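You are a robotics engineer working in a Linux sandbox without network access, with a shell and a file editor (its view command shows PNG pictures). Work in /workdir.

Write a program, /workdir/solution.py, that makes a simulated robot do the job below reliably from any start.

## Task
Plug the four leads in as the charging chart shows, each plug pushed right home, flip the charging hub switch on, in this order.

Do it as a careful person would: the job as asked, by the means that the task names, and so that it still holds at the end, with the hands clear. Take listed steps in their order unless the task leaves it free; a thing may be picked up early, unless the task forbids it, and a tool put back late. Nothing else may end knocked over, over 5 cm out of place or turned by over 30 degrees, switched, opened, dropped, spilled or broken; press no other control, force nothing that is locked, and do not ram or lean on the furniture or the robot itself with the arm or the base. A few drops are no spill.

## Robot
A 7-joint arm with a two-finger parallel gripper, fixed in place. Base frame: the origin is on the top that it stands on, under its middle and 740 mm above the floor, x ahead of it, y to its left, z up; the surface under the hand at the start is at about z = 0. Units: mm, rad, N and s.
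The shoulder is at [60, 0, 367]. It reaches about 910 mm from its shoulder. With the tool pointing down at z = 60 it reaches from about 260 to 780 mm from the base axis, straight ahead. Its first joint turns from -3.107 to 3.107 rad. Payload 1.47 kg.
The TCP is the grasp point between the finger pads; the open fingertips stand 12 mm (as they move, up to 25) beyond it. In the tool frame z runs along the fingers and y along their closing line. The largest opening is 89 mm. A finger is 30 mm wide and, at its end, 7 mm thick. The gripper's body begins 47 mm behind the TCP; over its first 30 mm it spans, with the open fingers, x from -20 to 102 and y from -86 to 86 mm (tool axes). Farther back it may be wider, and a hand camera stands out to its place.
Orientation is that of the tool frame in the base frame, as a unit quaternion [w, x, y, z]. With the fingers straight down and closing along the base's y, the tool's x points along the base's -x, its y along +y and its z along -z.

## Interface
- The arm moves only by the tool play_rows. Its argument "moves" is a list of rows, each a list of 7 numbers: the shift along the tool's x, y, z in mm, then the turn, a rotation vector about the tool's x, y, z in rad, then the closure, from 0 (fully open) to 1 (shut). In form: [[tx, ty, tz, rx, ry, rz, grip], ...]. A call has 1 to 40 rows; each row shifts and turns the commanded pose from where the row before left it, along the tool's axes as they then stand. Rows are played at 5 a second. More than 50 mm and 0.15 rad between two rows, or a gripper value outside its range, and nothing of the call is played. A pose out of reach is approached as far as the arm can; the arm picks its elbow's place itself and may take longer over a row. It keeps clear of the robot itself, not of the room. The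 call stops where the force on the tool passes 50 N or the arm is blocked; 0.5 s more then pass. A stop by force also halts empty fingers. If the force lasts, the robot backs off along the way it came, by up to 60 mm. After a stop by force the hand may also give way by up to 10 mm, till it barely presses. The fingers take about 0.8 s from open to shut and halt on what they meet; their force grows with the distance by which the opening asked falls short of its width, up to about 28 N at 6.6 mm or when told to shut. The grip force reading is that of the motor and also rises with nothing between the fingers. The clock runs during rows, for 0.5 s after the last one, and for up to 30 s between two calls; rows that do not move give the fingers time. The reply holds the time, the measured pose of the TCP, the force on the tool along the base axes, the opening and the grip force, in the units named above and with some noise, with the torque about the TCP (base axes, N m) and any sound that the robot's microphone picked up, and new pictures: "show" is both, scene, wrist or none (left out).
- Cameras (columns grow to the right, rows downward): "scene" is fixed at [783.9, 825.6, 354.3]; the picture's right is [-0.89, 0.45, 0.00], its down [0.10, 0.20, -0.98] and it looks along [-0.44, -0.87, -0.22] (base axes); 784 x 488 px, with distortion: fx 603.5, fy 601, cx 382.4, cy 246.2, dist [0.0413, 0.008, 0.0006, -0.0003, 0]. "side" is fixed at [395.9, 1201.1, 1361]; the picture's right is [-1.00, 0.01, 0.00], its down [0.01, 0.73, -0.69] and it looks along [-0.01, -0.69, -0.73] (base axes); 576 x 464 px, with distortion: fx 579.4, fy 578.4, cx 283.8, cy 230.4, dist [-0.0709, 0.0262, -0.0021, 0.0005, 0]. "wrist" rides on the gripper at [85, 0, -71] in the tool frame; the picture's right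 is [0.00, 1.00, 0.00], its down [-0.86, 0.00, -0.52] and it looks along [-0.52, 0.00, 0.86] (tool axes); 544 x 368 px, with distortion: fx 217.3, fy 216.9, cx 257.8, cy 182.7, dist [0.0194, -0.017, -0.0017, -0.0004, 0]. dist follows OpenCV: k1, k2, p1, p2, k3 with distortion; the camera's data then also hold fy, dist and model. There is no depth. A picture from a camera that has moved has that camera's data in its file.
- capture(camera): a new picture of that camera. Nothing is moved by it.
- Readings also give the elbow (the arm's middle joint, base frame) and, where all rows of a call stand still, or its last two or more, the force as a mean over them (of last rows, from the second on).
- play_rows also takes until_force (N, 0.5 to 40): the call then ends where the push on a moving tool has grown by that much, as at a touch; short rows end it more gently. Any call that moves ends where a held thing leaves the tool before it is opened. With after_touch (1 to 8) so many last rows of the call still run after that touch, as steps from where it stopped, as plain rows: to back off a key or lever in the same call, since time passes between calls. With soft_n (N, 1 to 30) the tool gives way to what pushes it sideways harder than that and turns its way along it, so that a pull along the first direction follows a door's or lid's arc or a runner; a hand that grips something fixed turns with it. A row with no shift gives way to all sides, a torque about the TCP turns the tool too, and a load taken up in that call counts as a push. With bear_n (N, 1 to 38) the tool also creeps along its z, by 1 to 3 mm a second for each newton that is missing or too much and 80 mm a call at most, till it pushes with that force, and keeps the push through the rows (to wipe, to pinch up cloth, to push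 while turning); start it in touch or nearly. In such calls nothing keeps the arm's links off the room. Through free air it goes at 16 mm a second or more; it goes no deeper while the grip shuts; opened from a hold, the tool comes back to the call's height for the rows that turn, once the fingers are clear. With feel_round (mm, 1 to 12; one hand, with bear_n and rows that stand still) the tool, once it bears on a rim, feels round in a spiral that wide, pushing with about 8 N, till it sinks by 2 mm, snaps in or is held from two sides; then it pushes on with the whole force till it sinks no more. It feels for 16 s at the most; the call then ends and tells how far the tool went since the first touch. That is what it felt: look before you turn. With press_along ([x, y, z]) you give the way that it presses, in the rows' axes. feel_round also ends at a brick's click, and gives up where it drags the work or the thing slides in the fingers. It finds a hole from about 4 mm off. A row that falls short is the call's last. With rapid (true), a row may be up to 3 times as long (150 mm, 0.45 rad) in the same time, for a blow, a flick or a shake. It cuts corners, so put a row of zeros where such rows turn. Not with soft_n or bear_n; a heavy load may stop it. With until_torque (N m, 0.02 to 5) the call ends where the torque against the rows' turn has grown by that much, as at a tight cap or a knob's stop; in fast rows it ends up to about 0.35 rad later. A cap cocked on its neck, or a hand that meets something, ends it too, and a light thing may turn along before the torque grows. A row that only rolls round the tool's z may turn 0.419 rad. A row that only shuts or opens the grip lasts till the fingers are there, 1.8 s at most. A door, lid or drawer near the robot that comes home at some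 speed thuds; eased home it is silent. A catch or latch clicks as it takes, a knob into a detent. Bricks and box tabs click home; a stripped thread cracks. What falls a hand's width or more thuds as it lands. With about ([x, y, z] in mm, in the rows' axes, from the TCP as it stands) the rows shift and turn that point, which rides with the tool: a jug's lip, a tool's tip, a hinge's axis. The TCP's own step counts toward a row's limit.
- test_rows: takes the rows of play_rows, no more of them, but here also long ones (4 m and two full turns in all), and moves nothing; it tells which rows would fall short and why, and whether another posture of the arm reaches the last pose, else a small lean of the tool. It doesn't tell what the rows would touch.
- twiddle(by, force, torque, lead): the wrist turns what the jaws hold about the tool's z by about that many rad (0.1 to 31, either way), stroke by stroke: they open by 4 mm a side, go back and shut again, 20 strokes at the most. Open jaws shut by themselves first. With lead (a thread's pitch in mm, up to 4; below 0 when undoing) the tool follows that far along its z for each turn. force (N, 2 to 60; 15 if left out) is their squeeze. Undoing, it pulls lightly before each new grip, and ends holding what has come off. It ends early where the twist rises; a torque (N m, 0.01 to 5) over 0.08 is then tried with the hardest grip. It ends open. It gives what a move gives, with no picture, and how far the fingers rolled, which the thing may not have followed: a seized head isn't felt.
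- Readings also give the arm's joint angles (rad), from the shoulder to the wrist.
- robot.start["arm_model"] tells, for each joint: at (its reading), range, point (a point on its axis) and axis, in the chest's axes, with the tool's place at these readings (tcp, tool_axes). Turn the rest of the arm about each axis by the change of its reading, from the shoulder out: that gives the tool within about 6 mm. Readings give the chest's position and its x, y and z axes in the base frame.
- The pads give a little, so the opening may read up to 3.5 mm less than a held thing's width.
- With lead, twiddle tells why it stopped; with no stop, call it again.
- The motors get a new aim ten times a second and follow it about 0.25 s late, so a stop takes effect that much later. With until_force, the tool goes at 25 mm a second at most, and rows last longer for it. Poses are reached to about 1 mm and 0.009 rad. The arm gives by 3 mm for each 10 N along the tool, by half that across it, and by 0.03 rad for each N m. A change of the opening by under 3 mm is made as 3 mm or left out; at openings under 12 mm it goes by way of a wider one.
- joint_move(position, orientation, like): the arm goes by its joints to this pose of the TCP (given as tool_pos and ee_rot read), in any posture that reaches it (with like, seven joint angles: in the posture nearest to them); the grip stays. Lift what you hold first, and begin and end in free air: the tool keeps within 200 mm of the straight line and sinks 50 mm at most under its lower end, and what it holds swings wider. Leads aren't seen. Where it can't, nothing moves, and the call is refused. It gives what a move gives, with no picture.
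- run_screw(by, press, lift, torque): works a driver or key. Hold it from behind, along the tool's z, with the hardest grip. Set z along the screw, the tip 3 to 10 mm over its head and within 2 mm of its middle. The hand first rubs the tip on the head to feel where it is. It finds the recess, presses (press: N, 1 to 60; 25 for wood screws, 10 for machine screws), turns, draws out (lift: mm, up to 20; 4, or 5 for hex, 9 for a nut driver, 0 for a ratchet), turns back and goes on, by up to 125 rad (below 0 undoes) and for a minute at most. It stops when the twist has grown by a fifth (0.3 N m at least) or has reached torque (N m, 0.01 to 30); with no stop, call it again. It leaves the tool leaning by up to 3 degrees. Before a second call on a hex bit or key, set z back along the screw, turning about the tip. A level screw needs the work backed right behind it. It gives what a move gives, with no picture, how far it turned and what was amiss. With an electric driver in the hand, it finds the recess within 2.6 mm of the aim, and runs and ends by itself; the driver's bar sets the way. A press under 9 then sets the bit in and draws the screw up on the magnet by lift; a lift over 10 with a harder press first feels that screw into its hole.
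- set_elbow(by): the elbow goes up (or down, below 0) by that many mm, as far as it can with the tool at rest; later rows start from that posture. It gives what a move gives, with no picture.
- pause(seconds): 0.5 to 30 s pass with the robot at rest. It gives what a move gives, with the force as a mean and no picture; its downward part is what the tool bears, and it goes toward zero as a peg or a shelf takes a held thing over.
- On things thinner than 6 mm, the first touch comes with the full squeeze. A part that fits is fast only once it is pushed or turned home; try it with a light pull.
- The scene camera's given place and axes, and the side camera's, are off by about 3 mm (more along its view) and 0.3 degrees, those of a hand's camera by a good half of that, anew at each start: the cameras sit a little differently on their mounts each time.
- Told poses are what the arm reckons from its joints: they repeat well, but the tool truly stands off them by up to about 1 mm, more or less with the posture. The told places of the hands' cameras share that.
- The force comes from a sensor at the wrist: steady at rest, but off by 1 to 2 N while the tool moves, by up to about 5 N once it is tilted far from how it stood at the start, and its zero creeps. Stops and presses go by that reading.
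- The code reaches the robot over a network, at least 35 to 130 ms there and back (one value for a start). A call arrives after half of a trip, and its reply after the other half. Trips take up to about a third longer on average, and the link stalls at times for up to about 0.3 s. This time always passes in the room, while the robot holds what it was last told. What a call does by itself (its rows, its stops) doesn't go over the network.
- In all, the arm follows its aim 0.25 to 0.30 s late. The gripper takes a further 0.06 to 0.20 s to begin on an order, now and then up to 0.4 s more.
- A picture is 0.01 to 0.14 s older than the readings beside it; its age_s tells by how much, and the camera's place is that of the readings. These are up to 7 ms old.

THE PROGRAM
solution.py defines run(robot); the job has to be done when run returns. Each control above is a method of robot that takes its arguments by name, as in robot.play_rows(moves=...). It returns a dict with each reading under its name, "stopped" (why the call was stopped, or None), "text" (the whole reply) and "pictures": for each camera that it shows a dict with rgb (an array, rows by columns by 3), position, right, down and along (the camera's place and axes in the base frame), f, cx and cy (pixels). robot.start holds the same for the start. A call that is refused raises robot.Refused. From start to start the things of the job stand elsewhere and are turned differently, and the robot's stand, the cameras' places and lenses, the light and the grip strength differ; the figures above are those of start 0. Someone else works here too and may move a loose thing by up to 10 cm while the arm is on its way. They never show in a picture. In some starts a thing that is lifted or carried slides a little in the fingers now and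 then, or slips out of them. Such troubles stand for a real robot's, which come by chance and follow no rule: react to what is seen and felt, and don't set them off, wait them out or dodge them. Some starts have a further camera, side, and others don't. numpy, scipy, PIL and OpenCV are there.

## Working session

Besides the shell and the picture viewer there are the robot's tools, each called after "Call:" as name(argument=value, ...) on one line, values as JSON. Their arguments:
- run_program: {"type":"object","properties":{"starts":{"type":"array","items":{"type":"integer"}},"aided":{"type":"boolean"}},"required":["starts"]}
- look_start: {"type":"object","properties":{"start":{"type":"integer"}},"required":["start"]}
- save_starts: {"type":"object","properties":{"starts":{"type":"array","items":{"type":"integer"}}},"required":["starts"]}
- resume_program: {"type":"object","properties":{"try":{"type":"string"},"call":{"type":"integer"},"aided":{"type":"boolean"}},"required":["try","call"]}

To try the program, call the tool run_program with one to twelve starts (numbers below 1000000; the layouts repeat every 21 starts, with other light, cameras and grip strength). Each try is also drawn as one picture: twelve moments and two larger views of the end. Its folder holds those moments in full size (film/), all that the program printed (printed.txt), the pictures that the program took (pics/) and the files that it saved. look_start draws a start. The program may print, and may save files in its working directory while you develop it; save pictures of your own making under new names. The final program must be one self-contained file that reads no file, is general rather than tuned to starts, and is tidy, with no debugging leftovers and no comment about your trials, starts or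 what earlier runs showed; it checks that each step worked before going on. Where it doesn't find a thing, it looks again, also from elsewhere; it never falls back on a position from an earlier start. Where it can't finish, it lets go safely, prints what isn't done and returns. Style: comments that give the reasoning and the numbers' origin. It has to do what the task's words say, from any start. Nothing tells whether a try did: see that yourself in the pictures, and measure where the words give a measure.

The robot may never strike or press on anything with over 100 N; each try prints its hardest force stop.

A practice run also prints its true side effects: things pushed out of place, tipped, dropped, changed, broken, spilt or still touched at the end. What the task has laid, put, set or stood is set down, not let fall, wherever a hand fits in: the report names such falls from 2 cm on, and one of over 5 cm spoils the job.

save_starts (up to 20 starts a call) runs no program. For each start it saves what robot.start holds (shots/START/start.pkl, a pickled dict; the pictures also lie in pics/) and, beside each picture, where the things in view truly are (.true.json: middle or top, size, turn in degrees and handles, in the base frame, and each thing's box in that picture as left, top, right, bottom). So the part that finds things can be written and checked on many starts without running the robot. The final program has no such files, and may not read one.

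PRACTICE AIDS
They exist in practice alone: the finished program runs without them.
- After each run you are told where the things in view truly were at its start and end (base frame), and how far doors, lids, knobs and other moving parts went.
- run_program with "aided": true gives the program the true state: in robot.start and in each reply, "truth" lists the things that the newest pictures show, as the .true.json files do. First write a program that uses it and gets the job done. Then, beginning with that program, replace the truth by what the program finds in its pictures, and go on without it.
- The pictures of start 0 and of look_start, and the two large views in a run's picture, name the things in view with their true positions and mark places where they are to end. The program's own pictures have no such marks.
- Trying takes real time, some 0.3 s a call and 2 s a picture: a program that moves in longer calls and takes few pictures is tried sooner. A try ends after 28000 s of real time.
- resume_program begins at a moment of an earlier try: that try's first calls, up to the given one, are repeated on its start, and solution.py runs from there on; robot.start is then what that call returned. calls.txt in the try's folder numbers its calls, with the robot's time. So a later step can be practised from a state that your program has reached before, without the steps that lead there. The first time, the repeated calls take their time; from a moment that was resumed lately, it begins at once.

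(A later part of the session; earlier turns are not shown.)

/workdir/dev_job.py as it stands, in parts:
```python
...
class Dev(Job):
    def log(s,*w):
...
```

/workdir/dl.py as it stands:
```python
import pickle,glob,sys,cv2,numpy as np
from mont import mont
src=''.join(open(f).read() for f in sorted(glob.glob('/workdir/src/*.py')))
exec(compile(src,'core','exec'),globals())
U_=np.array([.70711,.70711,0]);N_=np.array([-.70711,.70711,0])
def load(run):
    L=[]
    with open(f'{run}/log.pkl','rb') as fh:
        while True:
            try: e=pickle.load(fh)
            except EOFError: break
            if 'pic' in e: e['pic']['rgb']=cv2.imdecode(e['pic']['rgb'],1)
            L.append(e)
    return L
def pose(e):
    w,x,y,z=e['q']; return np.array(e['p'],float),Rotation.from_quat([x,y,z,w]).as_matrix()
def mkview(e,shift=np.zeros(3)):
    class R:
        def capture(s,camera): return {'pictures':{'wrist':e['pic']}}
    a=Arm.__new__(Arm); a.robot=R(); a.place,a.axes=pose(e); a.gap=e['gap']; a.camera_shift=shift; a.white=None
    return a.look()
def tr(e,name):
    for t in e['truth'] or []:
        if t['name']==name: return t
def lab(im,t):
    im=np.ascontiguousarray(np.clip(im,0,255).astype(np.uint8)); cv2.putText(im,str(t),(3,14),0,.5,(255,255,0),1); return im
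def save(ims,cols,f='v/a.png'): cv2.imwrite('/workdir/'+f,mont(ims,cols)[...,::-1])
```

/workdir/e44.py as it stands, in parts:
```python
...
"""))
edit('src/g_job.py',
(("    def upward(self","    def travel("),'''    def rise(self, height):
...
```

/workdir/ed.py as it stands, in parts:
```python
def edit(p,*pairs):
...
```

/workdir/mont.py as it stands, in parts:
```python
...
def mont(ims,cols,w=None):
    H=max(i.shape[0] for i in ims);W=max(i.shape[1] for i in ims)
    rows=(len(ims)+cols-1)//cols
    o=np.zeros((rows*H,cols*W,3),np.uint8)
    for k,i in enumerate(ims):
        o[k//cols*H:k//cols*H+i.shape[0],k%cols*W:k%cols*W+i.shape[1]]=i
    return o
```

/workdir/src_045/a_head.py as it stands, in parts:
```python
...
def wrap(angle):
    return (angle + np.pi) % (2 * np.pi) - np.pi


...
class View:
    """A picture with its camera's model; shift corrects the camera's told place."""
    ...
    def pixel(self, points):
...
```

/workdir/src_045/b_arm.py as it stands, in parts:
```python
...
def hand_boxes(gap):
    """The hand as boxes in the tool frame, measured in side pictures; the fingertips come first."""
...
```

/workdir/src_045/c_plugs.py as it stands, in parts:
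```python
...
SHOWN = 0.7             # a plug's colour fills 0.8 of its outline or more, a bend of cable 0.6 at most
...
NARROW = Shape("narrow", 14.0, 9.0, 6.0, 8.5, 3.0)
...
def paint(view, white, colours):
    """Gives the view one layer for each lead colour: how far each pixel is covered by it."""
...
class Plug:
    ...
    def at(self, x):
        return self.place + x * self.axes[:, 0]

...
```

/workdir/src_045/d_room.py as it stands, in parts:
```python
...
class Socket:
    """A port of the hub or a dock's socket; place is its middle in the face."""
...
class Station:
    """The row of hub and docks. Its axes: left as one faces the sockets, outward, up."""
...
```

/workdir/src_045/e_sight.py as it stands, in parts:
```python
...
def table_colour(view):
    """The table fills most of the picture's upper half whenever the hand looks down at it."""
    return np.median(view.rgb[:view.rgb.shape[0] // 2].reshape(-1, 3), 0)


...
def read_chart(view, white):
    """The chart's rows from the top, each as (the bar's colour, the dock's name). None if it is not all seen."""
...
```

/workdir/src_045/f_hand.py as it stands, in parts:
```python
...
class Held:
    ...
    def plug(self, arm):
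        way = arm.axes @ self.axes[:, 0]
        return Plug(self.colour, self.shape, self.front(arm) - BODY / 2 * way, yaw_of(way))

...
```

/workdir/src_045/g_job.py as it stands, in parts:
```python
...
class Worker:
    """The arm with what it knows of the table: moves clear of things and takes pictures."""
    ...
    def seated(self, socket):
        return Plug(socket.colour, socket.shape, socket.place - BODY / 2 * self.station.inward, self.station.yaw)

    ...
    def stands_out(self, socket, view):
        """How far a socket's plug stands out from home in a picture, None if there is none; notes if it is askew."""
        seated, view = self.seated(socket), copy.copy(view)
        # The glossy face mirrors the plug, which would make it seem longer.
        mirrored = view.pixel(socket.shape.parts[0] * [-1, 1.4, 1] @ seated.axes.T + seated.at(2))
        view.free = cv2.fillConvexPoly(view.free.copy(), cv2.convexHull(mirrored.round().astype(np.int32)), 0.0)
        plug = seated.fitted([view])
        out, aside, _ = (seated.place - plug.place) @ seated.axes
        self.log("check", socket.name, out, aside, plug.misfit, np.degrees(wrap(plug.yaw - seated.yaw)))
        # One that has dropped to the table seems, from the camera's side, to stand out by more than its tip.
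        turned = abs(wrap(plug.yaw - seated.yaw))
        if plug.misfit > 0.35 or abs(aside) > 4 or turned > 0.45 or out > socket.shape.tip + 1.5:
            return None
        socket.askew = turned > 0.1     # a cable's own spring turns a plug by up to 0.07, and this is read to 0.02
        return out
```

View /workdir/runs/045_start146/film.png

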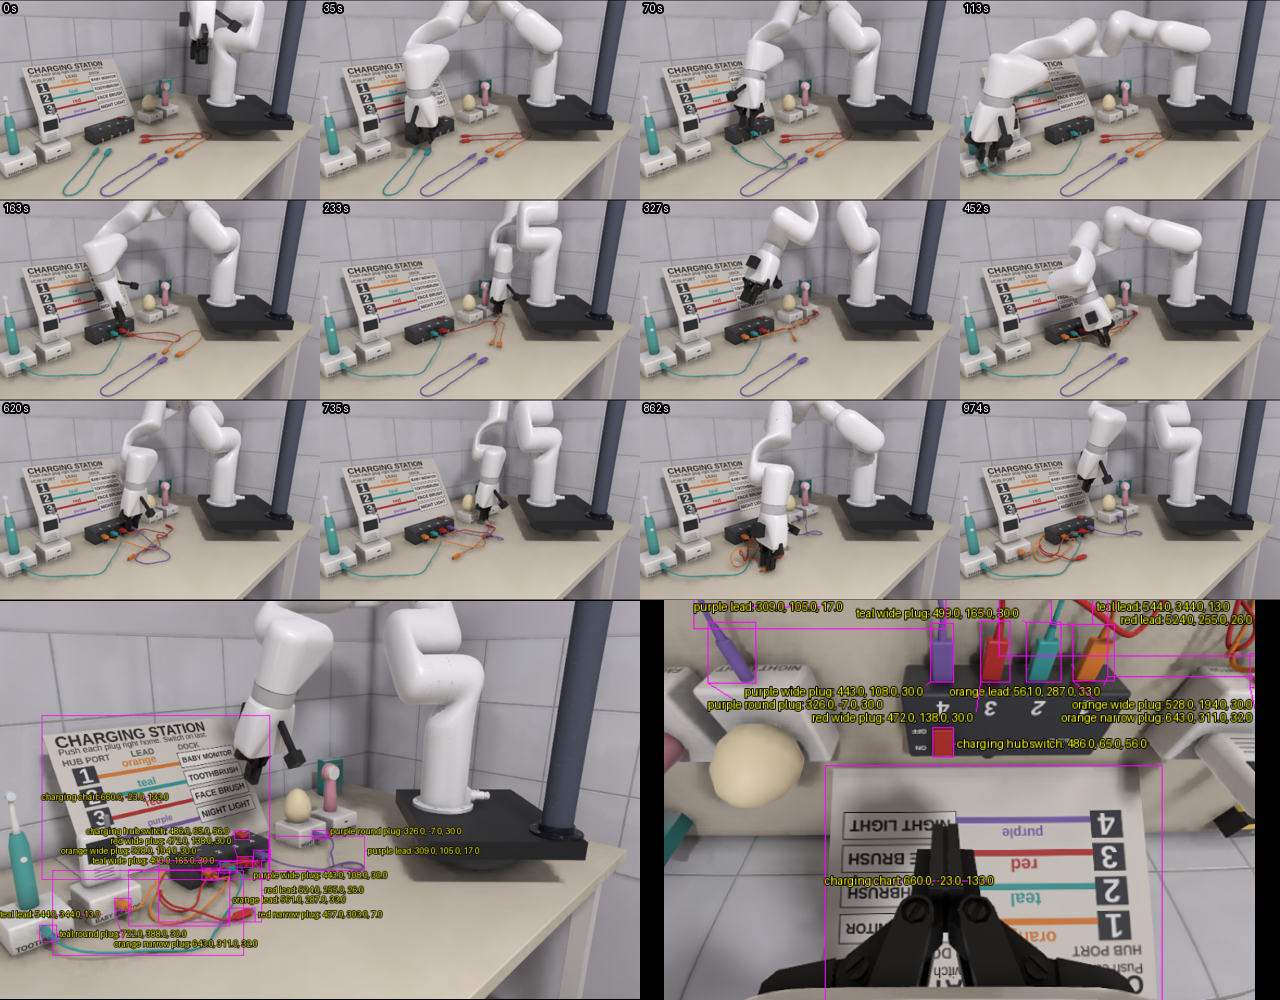

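```bash
cd /workdir; head -c 1500 runs/045_start146/calls.txt; echo; echo ....; tail -60 runs/045_start146/calls.txt | cut -c1-200; cat sh2.py
```

```text
1 0.1 s capture
2 2.9 s joint_move
3 3.0 s capture
4 6.1 s joint_move
5 7.4 s joint_move
6 7.5 s capture
7 9.4 s joint_move
8 11.0 s joint_move
9 11.1 s capture
10 13.7 s joint_move
11 15.0 s joint_move
12 16.5 s joint_move
13 16.6 s test_rows
14 18.6 s play_rows
15 18.7 s capture
16 21.0 s play_rows
17 22.6 s joint_move
18 23.9 s joint_move
19 24.0 s capture
20 27.7 s joint_move
21 27.8 s capture
22 28.2 s test_rows
23 29.3 s play_rows
24 29.3 s capture
25 29.4 s test_rows
26 31.0 s play_rows
27 31.1 s capture
28 33.2 s joint_move
29 33.2 s capture
30 33.4 s test_rows
31 34.5 s play_rows
32 36.2 s play_rows
33 37.0 s play_rows
34 39.8 s play_rows
35 40.6 s play_rows
36 42.3 s play_rows
37 44.9 s play_rows
38 45.0 s capture
39 45.1 s test_rows
40 50.7 s play_rows
41 50.8 s capture
42 51.7 s play_rows
43 53.8 s play_rows
44 54.6 s play_rows
45 55.4 s play_rows
46 56.2 s play_rows
47 57.0 s play_rows
48 57.9 s play_rows
49 58.7 s play_rows
50 59.5 s play_rows
51 60.3 s play_rows
52 61.3 s play_rows
53 62.7 s play_rows
54 63.5 s play_rows
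55 64.5 s play_rows
56 66.2 s joint_move
57 66.3 s capture
58 70.4 s joint_move
59 70.6 s capture
60 70.9 s test_rows
61 71.9 s play_rows
62 72.0 s capture
63 72.1 s test_rows
64 74.3 s play_rows
65 74.4 s capture
66 76.2 s joint_move
67 78.5 s joint_move
68 78.5 s capture
69 78.7 s test_rows
70 78.8 s test_rows
71 78.8 s test_rows
72 78.9 s test_rows
73 79.9 s play_rows
74 81.6 s play_rows
75 82.5 s play_rows
76 85.2 s play_rows
77 86.1 s play
....
683 907.8 s play_rows
684 908.8 s play_rows
685 909.6 s play_rows
686 910.4 s play_rows
687 912.5 s play_rows
688 913.4 s play_rows
689 914.2 s play_rows
690 915.0 s play_rows
691 915.9 s play_rows
692 916.9 s play_rows
693 917.7 s play_rows
694 918.5 s play_rows
695 919.3 s play_rows
696 921.3 s play_rows
697 922.1 s play_rows
698 923.0 s play_rows
699 923.8 s play_rows
700 924.6 s play_rows
701 925.4 s play_rows
702 926.2 s play_rows
703 927.0 s play_rows
704 928.0 s play_rows
705 929.5 s play_rows
706 930.2 s play_rows
707 931.3 s play_rows
708 932.8 s joint_move
709 934.1 s joint_move
710 934.2 s capture
711 935.9 s joint_move
712 937.8 s joint_move
713 937.9 s capture
714 940.1 s joint_move
715 941.5 s joint_move
716 943.9 s joint_move
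717 945.2 s play_rows
718 946.4 s joint_move
719 947.8 s play_rows
720 949.1 s joint_move
721 950.1 s joint_move
722 951.6 s play_rows
723 952.8 s joint_move
724 954.2 s play_rows
725 955.4 s joint_move
726 956.6 s joint_move
727 956.7 s capture
728 958.4 s play_rows
729 960.5 s joint_move
730 961.7 s joint_move
731 961.8 s capture
732 962.8 s play_rows
733 964.4 s play_rows
734 967.6 s play_rows
735 968.4 s play_rows
736 969.2 s play_rows
737 970.0 s play_rows
738 970.8 s play_rows
739 971.6 s play_rows
740 972.8 s play_rows
741 972.9 s capture
742 974.0 s play_rows
# usage: sh2.py RUN:idx[,idx] ... [xK] [c] -> montage (c = crop round the fingers)
from dl import *
k=1;crop=False;ims=[];cols=None
for a in sys.argv[1:]:
    if a[0]=='x': k=float(a[1:])
    elif a=='c': crop=True
    elif a[0]=='n': cols=int(a[1:])
for a in sys.argv[1:]:
    if ':' not in a: continue
    r,ii=a.split(':'); L=load(glob.glob(f'runs/{r.replace("_","_start")}')[0]); I=[]
    for t in ii.split(','): I+=[int(t)] if t.lstrip('-').isdigit() else [i for i,e in enumerate(L) if e['tag']==t]
    for i in I:
        im=L[i]['pic']['rgb']; im=im[150:310,198:318] if crop else im
        ims.append(lab(cv2.resize(im,None,fx=k,fy=k,interpolation=cv2.INTER_CUBIC),f"{r} {i} {L[i]['tag']}"))
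save(ims,cols or max(1,int(1700/ims[0].shape[1])))
```

```bash
cd /workdir; ls runs/045_start146/pics | tail -24; cat dl.py | head -40; cat mont.py | head -30
```

```text
690_wrist.json
690_wrist.png
692_wrist.json
692_wrist.png
695_wrist.json
695_wrist.png
698_wrist.json
698_wrist.png
700_wrist.json
700_wrist.png
720_wrist.json
720_wrist.png
723_wrist.json
723_wrist.png
769_wrist.json
769_wrist.png
772_wrist.json
772_wrist.png
787_wrist.json
787_wrist.png
791_wrist.json
791_wrist.png
801_wrist.json
801_wrist.png
import pickle,glob,sys,cv2,numpy as np
from mont import mont
src=''.join(open(f).read() for f in sorted(glob.glob('/workdir/src/*.py')))
exec(compile(src,'core','exec'),globals())
U_=np.array([.70711,.70711,0]);N_=np.array([-.70711,.70711,0])
def load(run):
    L=[]
    with open(f'{run}/log.pkl','rb') as fh:
        while True:
            try: e=pickle.load(fh)
            except EOFError: break
            if 'pic' in e: e['pic']['rgb']=cv2.imdecode(e['pic']['rgb'],1)
            L.append(e)
    return L
def pose(e):
    w,x,y,z=e['q']; return np.array(e['p'],float),Rotation.from_quat([x,y,z,w]).as_matrix()
def mkview(e,shift=np.zeros(3)):
    class R:
        def capture(s,camera): return {'pictures':{'wrist':e['pic']}}
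    a=Arm.__new__(Arm); a.robot=R(); a.place,a.axes=pose(e); a.gap=e['gap']; a.camera_shift=shift; a.white=None
    return a.look()
def tr(e,name):
    for t in e['truth'] or []:
        if t['name']==name: return t
def lab(im,t):
    im=np.ascontiguousarray(np.clip(im,0,255).astype(np.uint8)); cv2.putText(im,str(t),(3,14),0,.5,(255,255,0),1); return im
def save(ims,cols,f='v/a.png'): cv2.imwrite('/workdir/'+f,mont(ims,cols)[...,::-1])
import cv2,sys,numpy as np
def mont(ims,cols,w=None):
    H=max(i.shape[0] for i in ims);W=max(i.shape[1] for i in ims)
    rows=(len(ims)+cols-1)//cols
    o=np.zeros((rows*H,cols*W,3),np.uint8)
    for k,i in enumerate(ims):
        o[k//cols*H:k//cols*H+i.shape[0],k%cols*W:k%cols*W+i.shape[1]]=i
    return o
```

```bash
cd /workdir; cat > pm.py <<'EOF'
# usage: pm.py RUNDIR first last [cols] [scale] -> montage of the program's pictures (by index in the sorted list)
import sys,glob,cv2,json,numpy as np
from mont import mont
fs=sorted(glob.glob(f'runs/{sys.argv[1]}/pics/*_wrist.png'))
sel=eval(sys.argv[2]) if not sys.argv[2].count(':') else list(range(len(fs)))[slice(*[int(x) if x else None for x in sys.argv[2].split(':')])]
cols=int(sys.argv[3]) if len(sys.argv)>3 else 3
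k=float(sys.argv[4]) if len(sys.argv)>4 else 1
ims=[]
for i in sel:
    im=cv2.imread(fs[i]); im=cv2.resize(im,None,fx=k,fy=k,interpolation=cv2.INTER_AREA if k<1 else cv2.INTER_CUBIC)
    cv2.putText(im,f"{i} {fs[i].split('/')[-1][:3]}",(3,14),0,.5,(0,255,255),1); ims.append(im)
cv2.imwrite('v/a.png',mont(ims,cols)); print(len(fs))
EOF
python3 pm.py 045_start146 -9: 3; cat runs/045_start146/pics/787_wrist.json
```

```text
115
{"position": [211.4, 30.3, 200.4], "right": [0.5832, 0.586, -0.5627], "down": [0.812, -0.3982, 0.4268], "along": [0.0261, -0.7057, -0.708], "f": 217.3, "cx": 257.8, "cy": 182.7, "fy": 216.9, "dist": [0.0194, -0.017, -0.0017, -0.0004, 0], "model": "radial", "age_s": 0.02}
```

View /workdir/v/a.png

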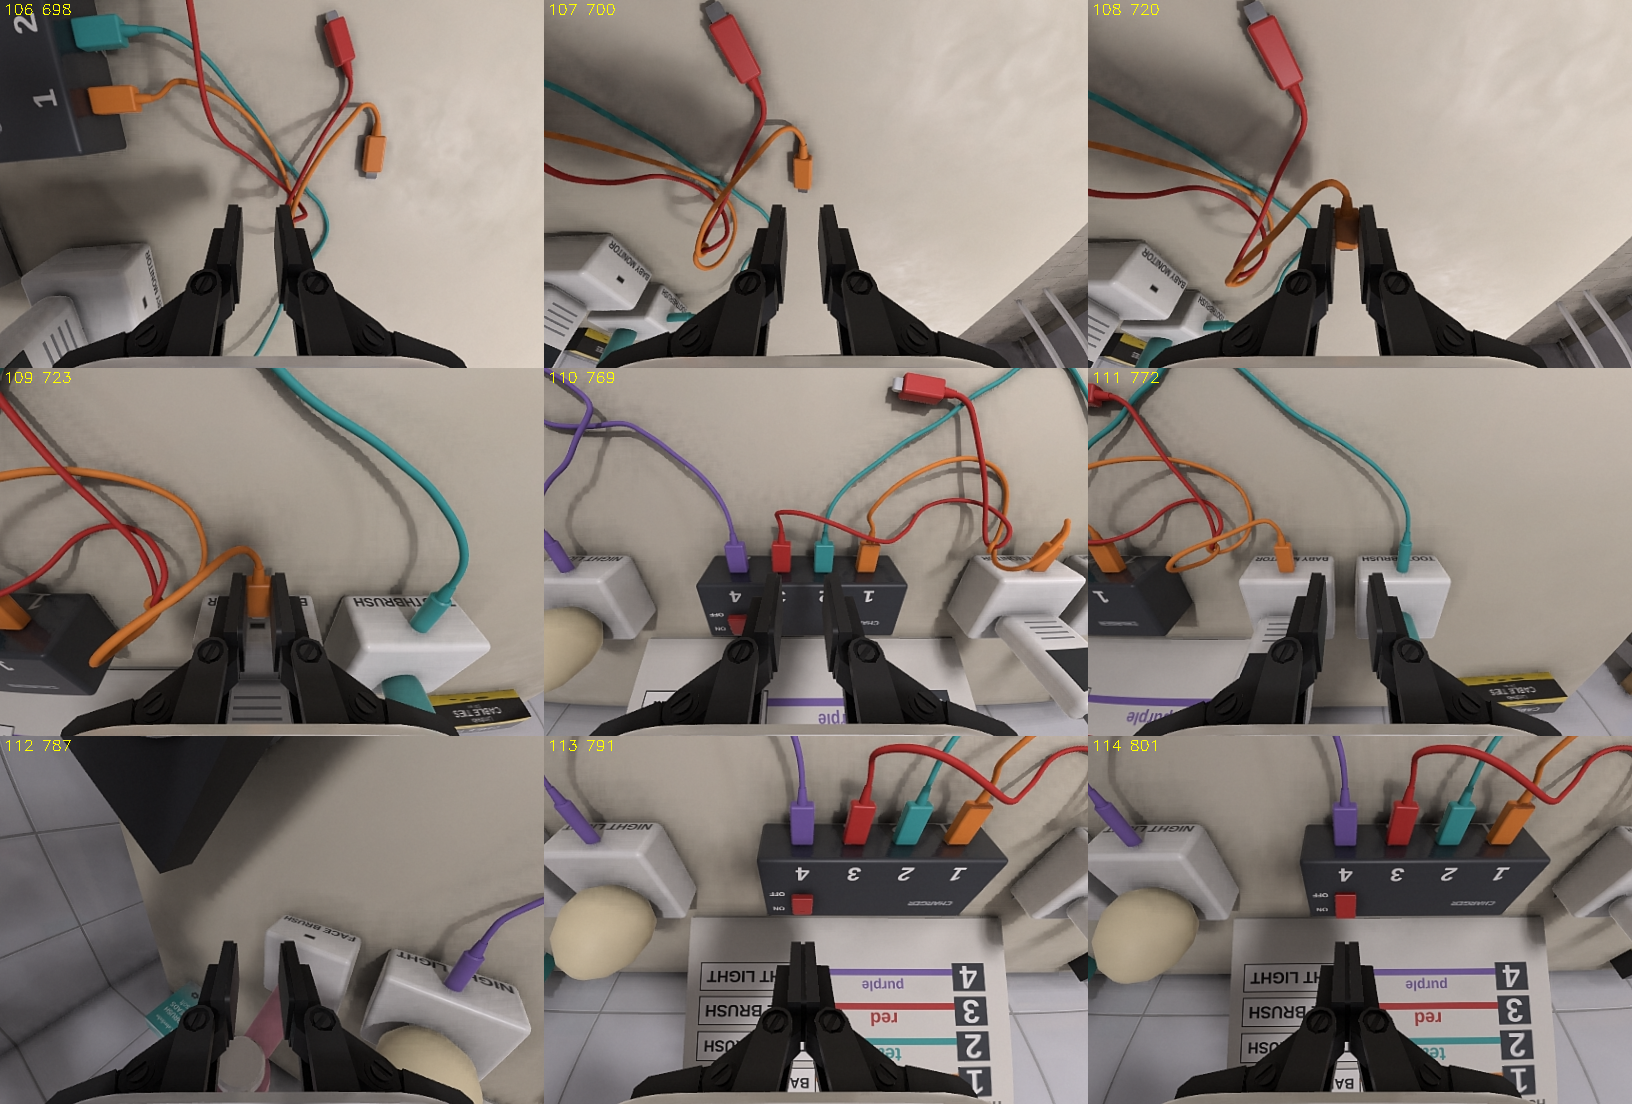

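```bash
cd /workdir; cat > r146.py <<'EOF'
from dl import *
import json
def pv(run,n):
    p=json.load(open(f'runs/{run}/pics/{n:03d}_wrist.json')); p['rgb']=cv2.imread(f'runs/{run}/pics/{n:03d}_wrist.png')[...,::-1]; return p
def withfree(p,gap):
    v=View(p); 
    cam=np.array([[0,1,0],[-.857,0,-.515],[-.515,0,.857]])
    axes=v.axes.T@cam; place=v.place-axes@np.array([85,0,-71.])
    for box in hand_boxes(gap)[:9]:
        corners=np.array(list(itertools.product(*box)))@axes.T+place
        cv2.fillConvexPoly(v.free,cv2.convexHull(np.clip(v.pixel(corners),-3000,3000).round().astype(np.int32)),0.0)
    v.tool=(place,axes); return v
def station_from(sw):
    o=np.r_[sw[:2],0]+60*U_+46*N_
    return Station(o,-np.pi/4)
if __name__=='__main__':
    run='045_start146'
    fs=sorted(glob.glob(f'runs/{run}/pics/*_wrist.png')); ns=[int(f.split('/')[-1][:3]) for f in fs]
    white=table_colour(View(pv(run,ns[0])))
    for n in ns[:6]:
        rows=read_chart(withfree(pv(run,n),89),white)
        if rows: break
    colours=[c for c,_ in rows]
    st=station_from(np.array([486,65.]))
    w=Worker.__new__(Worker); w.station=st; w.log=lambda *a: print(*a)
    v=withfree(pv(run,787),23); paint(v,white,colours)
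    s=Socket('face',NARROW,st.at(-335,0,29.8)); s.colour=2
    print(v.pixel(s.place)); print(w.stands_out(s,v))
EOF
python3 r146.py
```

```text
[307.80292181 199.09667173]
check face -40.79743049117786 -8.462332164371743 0.33831127911297554 13.002700049940454
None
```

View /workdir/runs/045_start147/film.png

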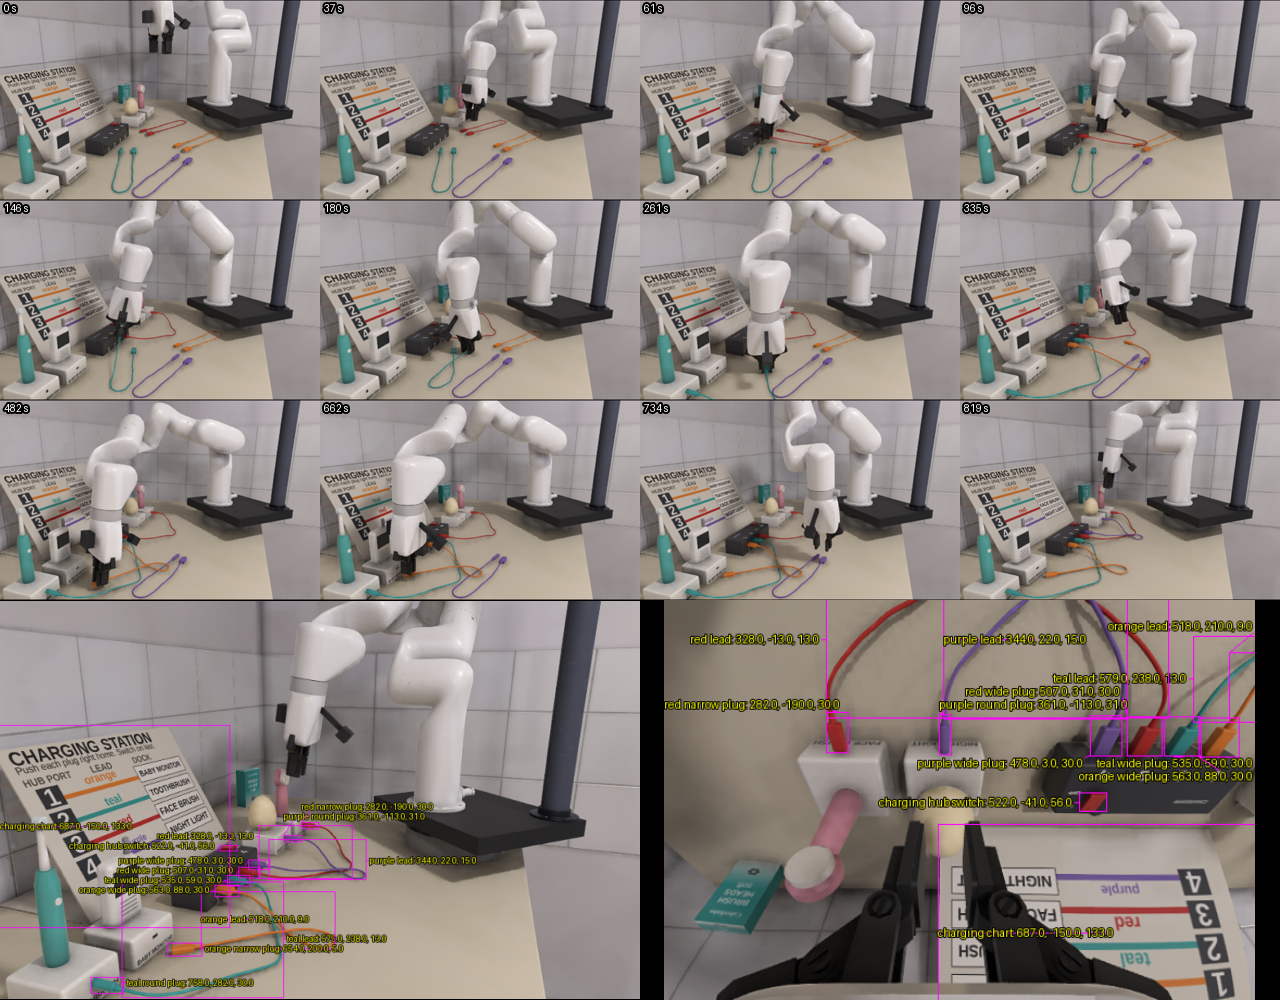

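```bash
cd /workdir; grep capture runs/045_start147/calls.txt | awk '{printf "%s:%s:%s ", NR-1,$1,$2}'; echo; python3 pm.py 045_start147 -36:-16 4 0.8
```

```text
0:1:0.1 1:3:3.6 2:6:8.7 3:9:12.6 4:15:21.3 5:20:28.1 6:22:31.2 7:25:32.9 8:28:34.6 9:31:37.3 10:40:48.6 11:43:55.8 12:58:70.7 13:64:78.5 14:67:80.3 15:70:82.0 16:74:87.4 17:83:98.6 18:86:108.1 19:102:125.4 20:104:128.7 21:107:131.2 22:124:161.7 23:126:166.8 24:129:168.7 25:132:170.5 26:134:172.5 27:146:183.9 28:152:199.1 29:198:242.8 30:200:246.8 31:203:248.1 32:206:249.6 33:208:251.7 34:218:263.8 35:221:271.8 36:237:286.8 37:239:289.0 38:242:290.9 39:245:292.6 40:247:294.6 41:256:305.8 42:259:317.2 43:275:333.0 44:277:335.2 45:280:336.9 46:283:338.8 47:285:341.1 48:294:352.4 49:297:367.6 50:425:490.6 51:427:494.1 52:430:495.8 53:433:497.5 54:439:510.4 55:449:522.4 56:452:526.5 57:540:625.6 58:542:626.9 59:558:647.7 60:560:649.8 61:578:673.4 62:580:674.6 63:598:697.2 64:600:699.3 65:617:723.5 66:619:728.0 67:622:729.6 68:625:731.3 69:627:733.4 70:636:744.6 71:639:755.9 72:655:771.0 73:657:777.1 74:660:778.6 75:663:780.4 76:665:782.4 77:674:793.6 78:677:806.0 
80
```

View /workdir/v/a.png

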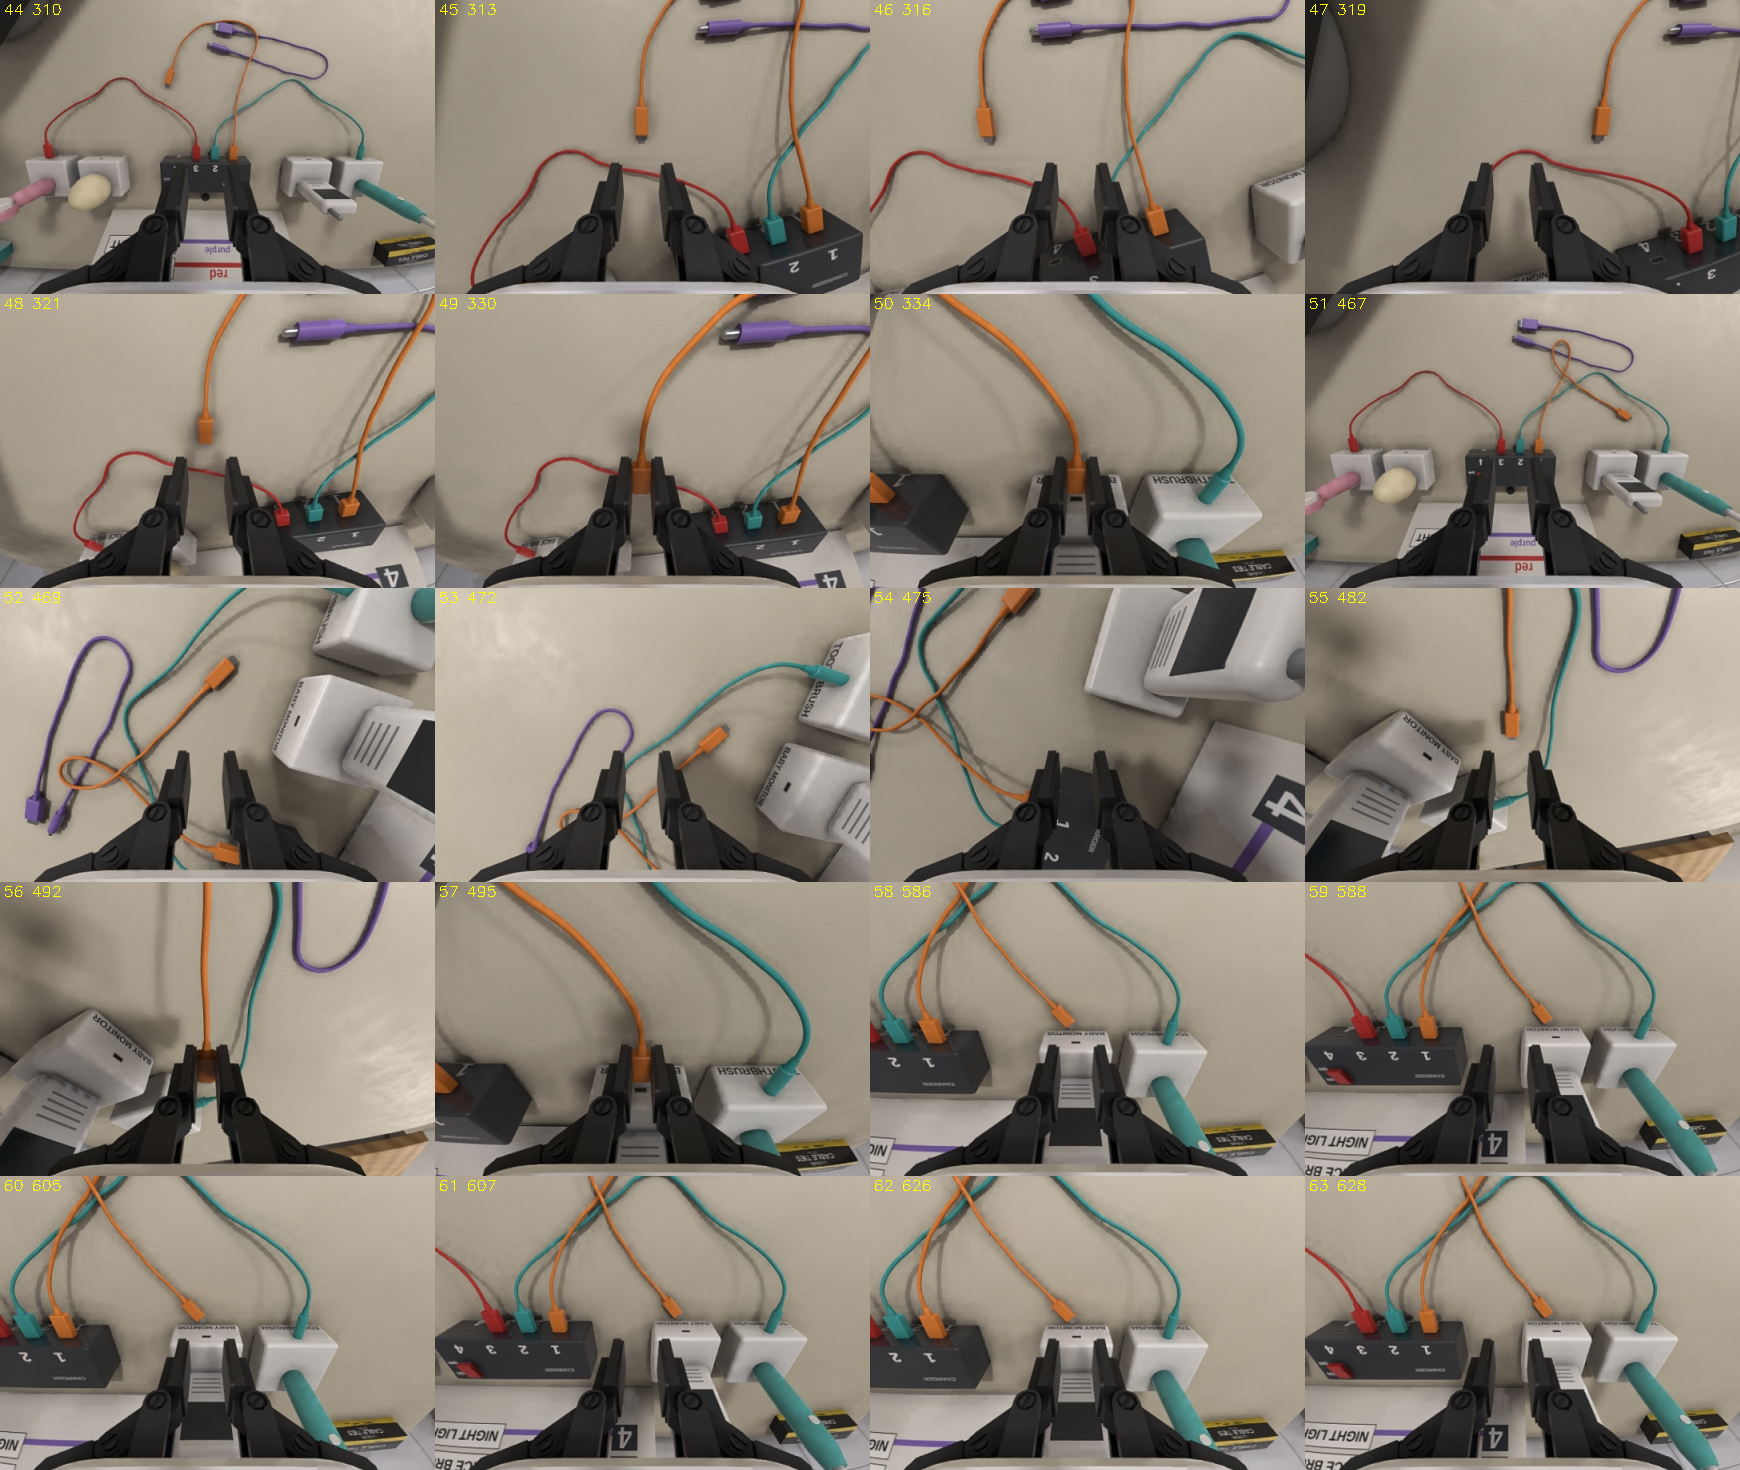

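```bash
cd /workdir
sed -n 297,560p runs/045_start147/calls.txt | awk '{printf "%s:%.1f%s ", $1,$2-p,substr($4,1,1); p=$2}' | fold -w 200; echo; cat dev_job.py; cat build.sh; grep -h "^.*check" runs/044_*/dev.txt | head -5
```

```text
297:367.6c 298:0.8p 299:0.8p 300:0.8p 301:1.7p 302:0.8p 303:0.8p 304:0.8p 305:0.7p 306:0.8p 307:1.0p 308:0.9p 309:0.8p 310:1.6p 311:0.8p 312:0.8p 313:0.7p 314:0.8p 315:0.8p 316:1.0p 317:0.8p 318:0.7p 
319:1.9p 320:0.8p 321:0.7p 322:0.8p 323:0.8p 324:0.8p 325:1.0p 326:0.9p 327:0.8p 328:1.7p 329:0.8p 330:0.8p 331:0.7p 332:0.8p 333:0.8p 334:1.0p 335:0.9p 336:0.7p 337:1.8p 338:0.8p 339:0.8p 340:0.8p 34
1:0.7p 342:1.0p 343:0.8p 344:0.8p 345:0.8p 346:1.9p 347:0.7p 348:0.8p 349:0.8p 350:0.8p 351:0.8p 352:1.0p 353:0.9p 354:0.8p 355:1.7p 356:0.8p 357:0.7p 358:0.8p 359:0.8p 360:0.8p 361:0.9p 362:0.8p 363:
1.8p 364:0.7p 365:0.8p 366:0.8p 367:0.8p 368:1.0p 369:0.7p 370:0.8p 371:1.9p 372:0.8p 373:0.8p 374:0.7p 375:0.8p 376:0.8p 377:1.1p 378:0.7p 379:1.8p 380:0.8p 381:0.7p 382:0.8p 383:0.9p 384:1.0p 385:0.
9p 386:1.8p 387:0.9p 388:0.8p 389:0.8p 390:0.8p 391:0.9p 392:0.8p 393:0.8p 394:0.8p 395:1.7p 396:0.8p 397:0.7p 398:0.8p 399:0.8p 400:1.0p 401:0.7p 402:0.8p 403:0.8p 404:1.8p 405:0.8p 406:0.7p 407:0.8p
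 408:0.9p 409:1.0p 410:0.9p 411:0.8p 412:0.8p 413:1.5p 414:0.1t 415:0.8p 416:0.1t 417:5.0p 418:2.1p 419:0.7p 420:1.4p 421:0.9p 422:1.2p 423:1.4j 424:1.4j 425:0.0c 426:3.4j 427:0.1c 428:0.4t 429:1.2p 4
30:0.1c 431:0.1t 432:1.5p 433:0.1c 434:5.0p 435:2.8j 436:1.0j 437:2.2j 438:1.8j 439:0.1c 440:0.1t 441:0.9p 442:1.7p 443:0.8p 444:0.8p 445:2.7p 446:0.8p 447:1.6p 448:2.6p 449:0.0c 450:0.1t 451:4.0p 452
:0.0c 453:0.9p 454:2.0p 455:0.7p 456:0.8p 457:0.8p 458:0.8p 459:0.9p 460:0.9p 461:0.8p 462:2.0p 463:0.8p 464:0.8p 465:0.8p 466:0.7p 467:0.8p 468:1.0p 469:0.8p 470:0.7p 471:1.9p 472:0.8p 473:0.8p 474:0
.8p 475:0.7p 476:1.0p 477:0.8p 478:0.8p 479:1.8p 480:0.8p 481:0.8p 482:0.7p 483:0.8p 484:0.8p 485:1.0p 486:0.8p 487:0.7p 488:0.8p 489:1.6p 490:0.8p 491:0.7p 492:0.8p 493:0.8p 494:0.8p 495:0.8p 496:0.9
p 497:1.3p 498:0.8p 499:0.7p 500:0.8p 501:0.8p 502:0.8p 503:0.8p 504:0.9p 505:1.6p 506:0.1t 507:1.6p 508:1.0p 509:1.5p 510:3.0p 511:0.8p 512:1.4p 513:1.9p 514:0.8p 515:1.6p 516:0.9p 517:1.1p 518:1.2p 
519:1.0j 520:0.1t 521:2.8p 522:0.7p 523:1.6p 524:3.0p 525:0.8p 526:1.5p 527:3.0p 528:0.8p 529:1.6p 530:0.9p 531:1.1p 532:1.8j 533:1.1p 534:4.8p 535:1.6p 536:1.7p 537:0.8p 538:1.1p 539:1.0j 540:0.1c 54
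1:1.2j 542:0.1c 543:1.2p 544:1.1j 545:0.0t 546:2.8p 547:0.8p 548:1.6p 549:2.9p 550:0.8p 551:1.4p 552:3.0p 553:0.8p 554:1.6p 555:0.9p 556:1.0p 557:0.9j 558:0.0c 559:2.0j 560:0.1c 
NAMES=['orange','teal','red','purple']
COL=[.85*np.exp(1j*np.radians(25)),.67*np.exp(1j*np.radians(-173.6)),1.05*np.exp(1j*np.radians(-.6)),.51*np.exp(1j*np.radians(-107))]
def tplug(t):
    sh={'wide':WIDE,'narrow':NARROW,'round':ROUND}[t['name'].split()[1]]; yaw=np.radians(t['yaw']+90)
    return Plug(NAMES.index(t['name'].split()[0]),sh,np.array(t['centre'],float)+({'wide':15.5,'narrow':17,'round':15}[sh.name]-15)*heading(yaw),yaw)
class Dev(Job):
    def log(s,*w):
        r=s.arm.robot; o=[]
        for x in w:
            if isinstance(x,Plug):
                t=r.truth.get(f'{NAMES[x.colour]} {x.shape.name} plug'); 
                x=f"<{NAMES[x.colour]} {x.shape.name} {s.station.local(x.middle)[:2].round()} yaw {np.degrees(wrap(x.yaw)):.0f} mis {x.misfit:.2f}"+(f" roll {np.degrees(x.roll):.0f} dip {np.degrees(x.dip):.0f} up {x.middle[2]-x.shape.rest(x.roll,x.dip):.1f}" if x.roll or x.dip else '')+(f" | err {((x.place-tplug(t).place)@x.axes).round(1)} tilt {t['tilt']} z {t['foot_top_z']}>" if t else '>')
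            elif isinstance(x,np.ndarray): x=str(x.astype(float).round(2 if np.abs(np.nan_to_num(x)).max()<4 else 1).tolist()).replace(",","")
            elif isinstance(x,float): x=round(float(x),2)
            elif isinstance(x,str) and x.startswith('Traceback') and 'Trouble: ' in x.splitlines()[-1]: x=x.splitlines()[-1].split('Trouble: ')[1]
            elif isinstance(x,str) and x.startswith('stopped'): x='STOP '+x[15:40]
            o.append(str(x))
        with open('dev.txt','a') as f: f.write(f"{r.n:4d} {r.last['time_s']:6.1f} "+' '.join(o)+'\n')
    def look(s):
        import sys; f=sys._getframe(1)
        while f.f_code.co_name.startswith('look') or f.f_code.co_name[0]=='<': f=f.f_back
        n=f.f_code.co_name; tag=dict(examine='top',measure='side',pick_up='hover',check_hold='lifted',find_chart='chart',find_hub='hub',find_docks='docks',underpass='cross',rocker_shown='switch',run='end').get(n,n)
        r=s.arm.robot; r.tag=tag; r.extra=dict(shift=s.arm.camera_shift,held=(lambda h:h and (h.colour,h.shape.name,h.place,h.axes))(getattr(s,'held',None)))
        v=Job.look(s); s.log('pic',r.k-1,tag)
        if tag in('lifted','ready'):
            h=s.held; t=r.truth.get(f'{NAMES[h.colour]} {h.shape.name} plug')
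            if t: A=s.arm.axes@h.axes; s.log('true',(np.array(t['centre'])-h.front(s.arm))@A+[{'wide':15.5,'narrow':17,'round':15}[h.shape.name],0,0],90-t['tilt'],'UPSIDE' if not h.shape.round and heading(np.radians(t['yaw']+90))@A[:,0]<0 else '')
        return v
ATTEMPTS=40
def run(robot):
    r=Rec(robot); j=Dev(r); a=j.arm; ok=None; np.random.seed(1)
    try:
        j.learn_station(); st=j.station
        if 'charging hub switch' in r.truth:
            sw=np.array(r.truth['charging hub switch']['centre'],float); sw[2]=0; T=Station(sw+60*U_+46*N_,-np.pi/4)
            j.log('station',np.degrees(st.yaw),*[T.local(s.place) for s in st.sockets[::3]+st.docks],[d.shape.name for d in st.docks])
        for s,n in zip(st.sockets,'port1 port2 port3 port4 baby tooth face night'.split()): s.name=n
        ok=j.plug_all() and j.switch_on(); j.withdraw(); j.look_at_row(0,120,390,-.3)
        print(ok,[s.name for s in st.sockets if not s.home],sum(s.failures for s in st.sockets))
    except Exception:
        import traceback; j.log(traceback.format_exc()); print('CRASH')
#!/bin/sh
# dev build: sh build.sh dev_job.py ; final: sh build.sh
cd /workdir
if [ -n "$1" ]; then cat src/*.py dev_rec.py "$@" > solution.py; else cat src/*.py | grep -vE '^ *self\.log\(|#D$' > solution.py; fi
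python3 -m py_compile solution.py
 222  252.4 pic 26 check
 222  252.4 check port2 -4.59 0.0 0.2 0.26
 555  655.5 pic 69 check
 555  655.5 check port2 -3.91 -0.31 0.15 -1.06
 555  655.5 check port3 -2.47 0.08 0.07 1.37
```

```bash
cd /workdir; python3 - <<'EOF'
from ed import edit
edit('src/g_job.py',
("""        self.log("check", socket.name, out, aside, plug.misfit, np.degrees(wrap(plug.yaw - seated.yaw)))
        # One that has dropped to the table seems, from the camera's side, to stand out by more than its tip.
        turned = abs(wrap(plug.yaw - seated.yaw))
        if plug.misfit > 0.35 or abs(aside) > 4 or turned > 0.45 or out > socket.shape.tip + 1.5:
            return None
""","""        self.log("check", socket.name, out, aside, plug.misfit, np.degrees(wrap(plug.yaw - seated.yaw)), plug.shown)
        turned = abs(wrap(plug.yaw - seated.yaw))
        # At an empty socket the fit wanders off to where nothing can be seen.
        if plug.shown < SHOWN or plug.misfit > 0.35 or abs(aside) > 4 or turned > 0.45 or out < -7:
            return None
        if out > socket.shape.tip + 1.5:    # so one that has dropped to the table seems from the camera's side
            return None
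"""))
EOF
sh build.sh dev_job.py
```

```text
(no output)
```

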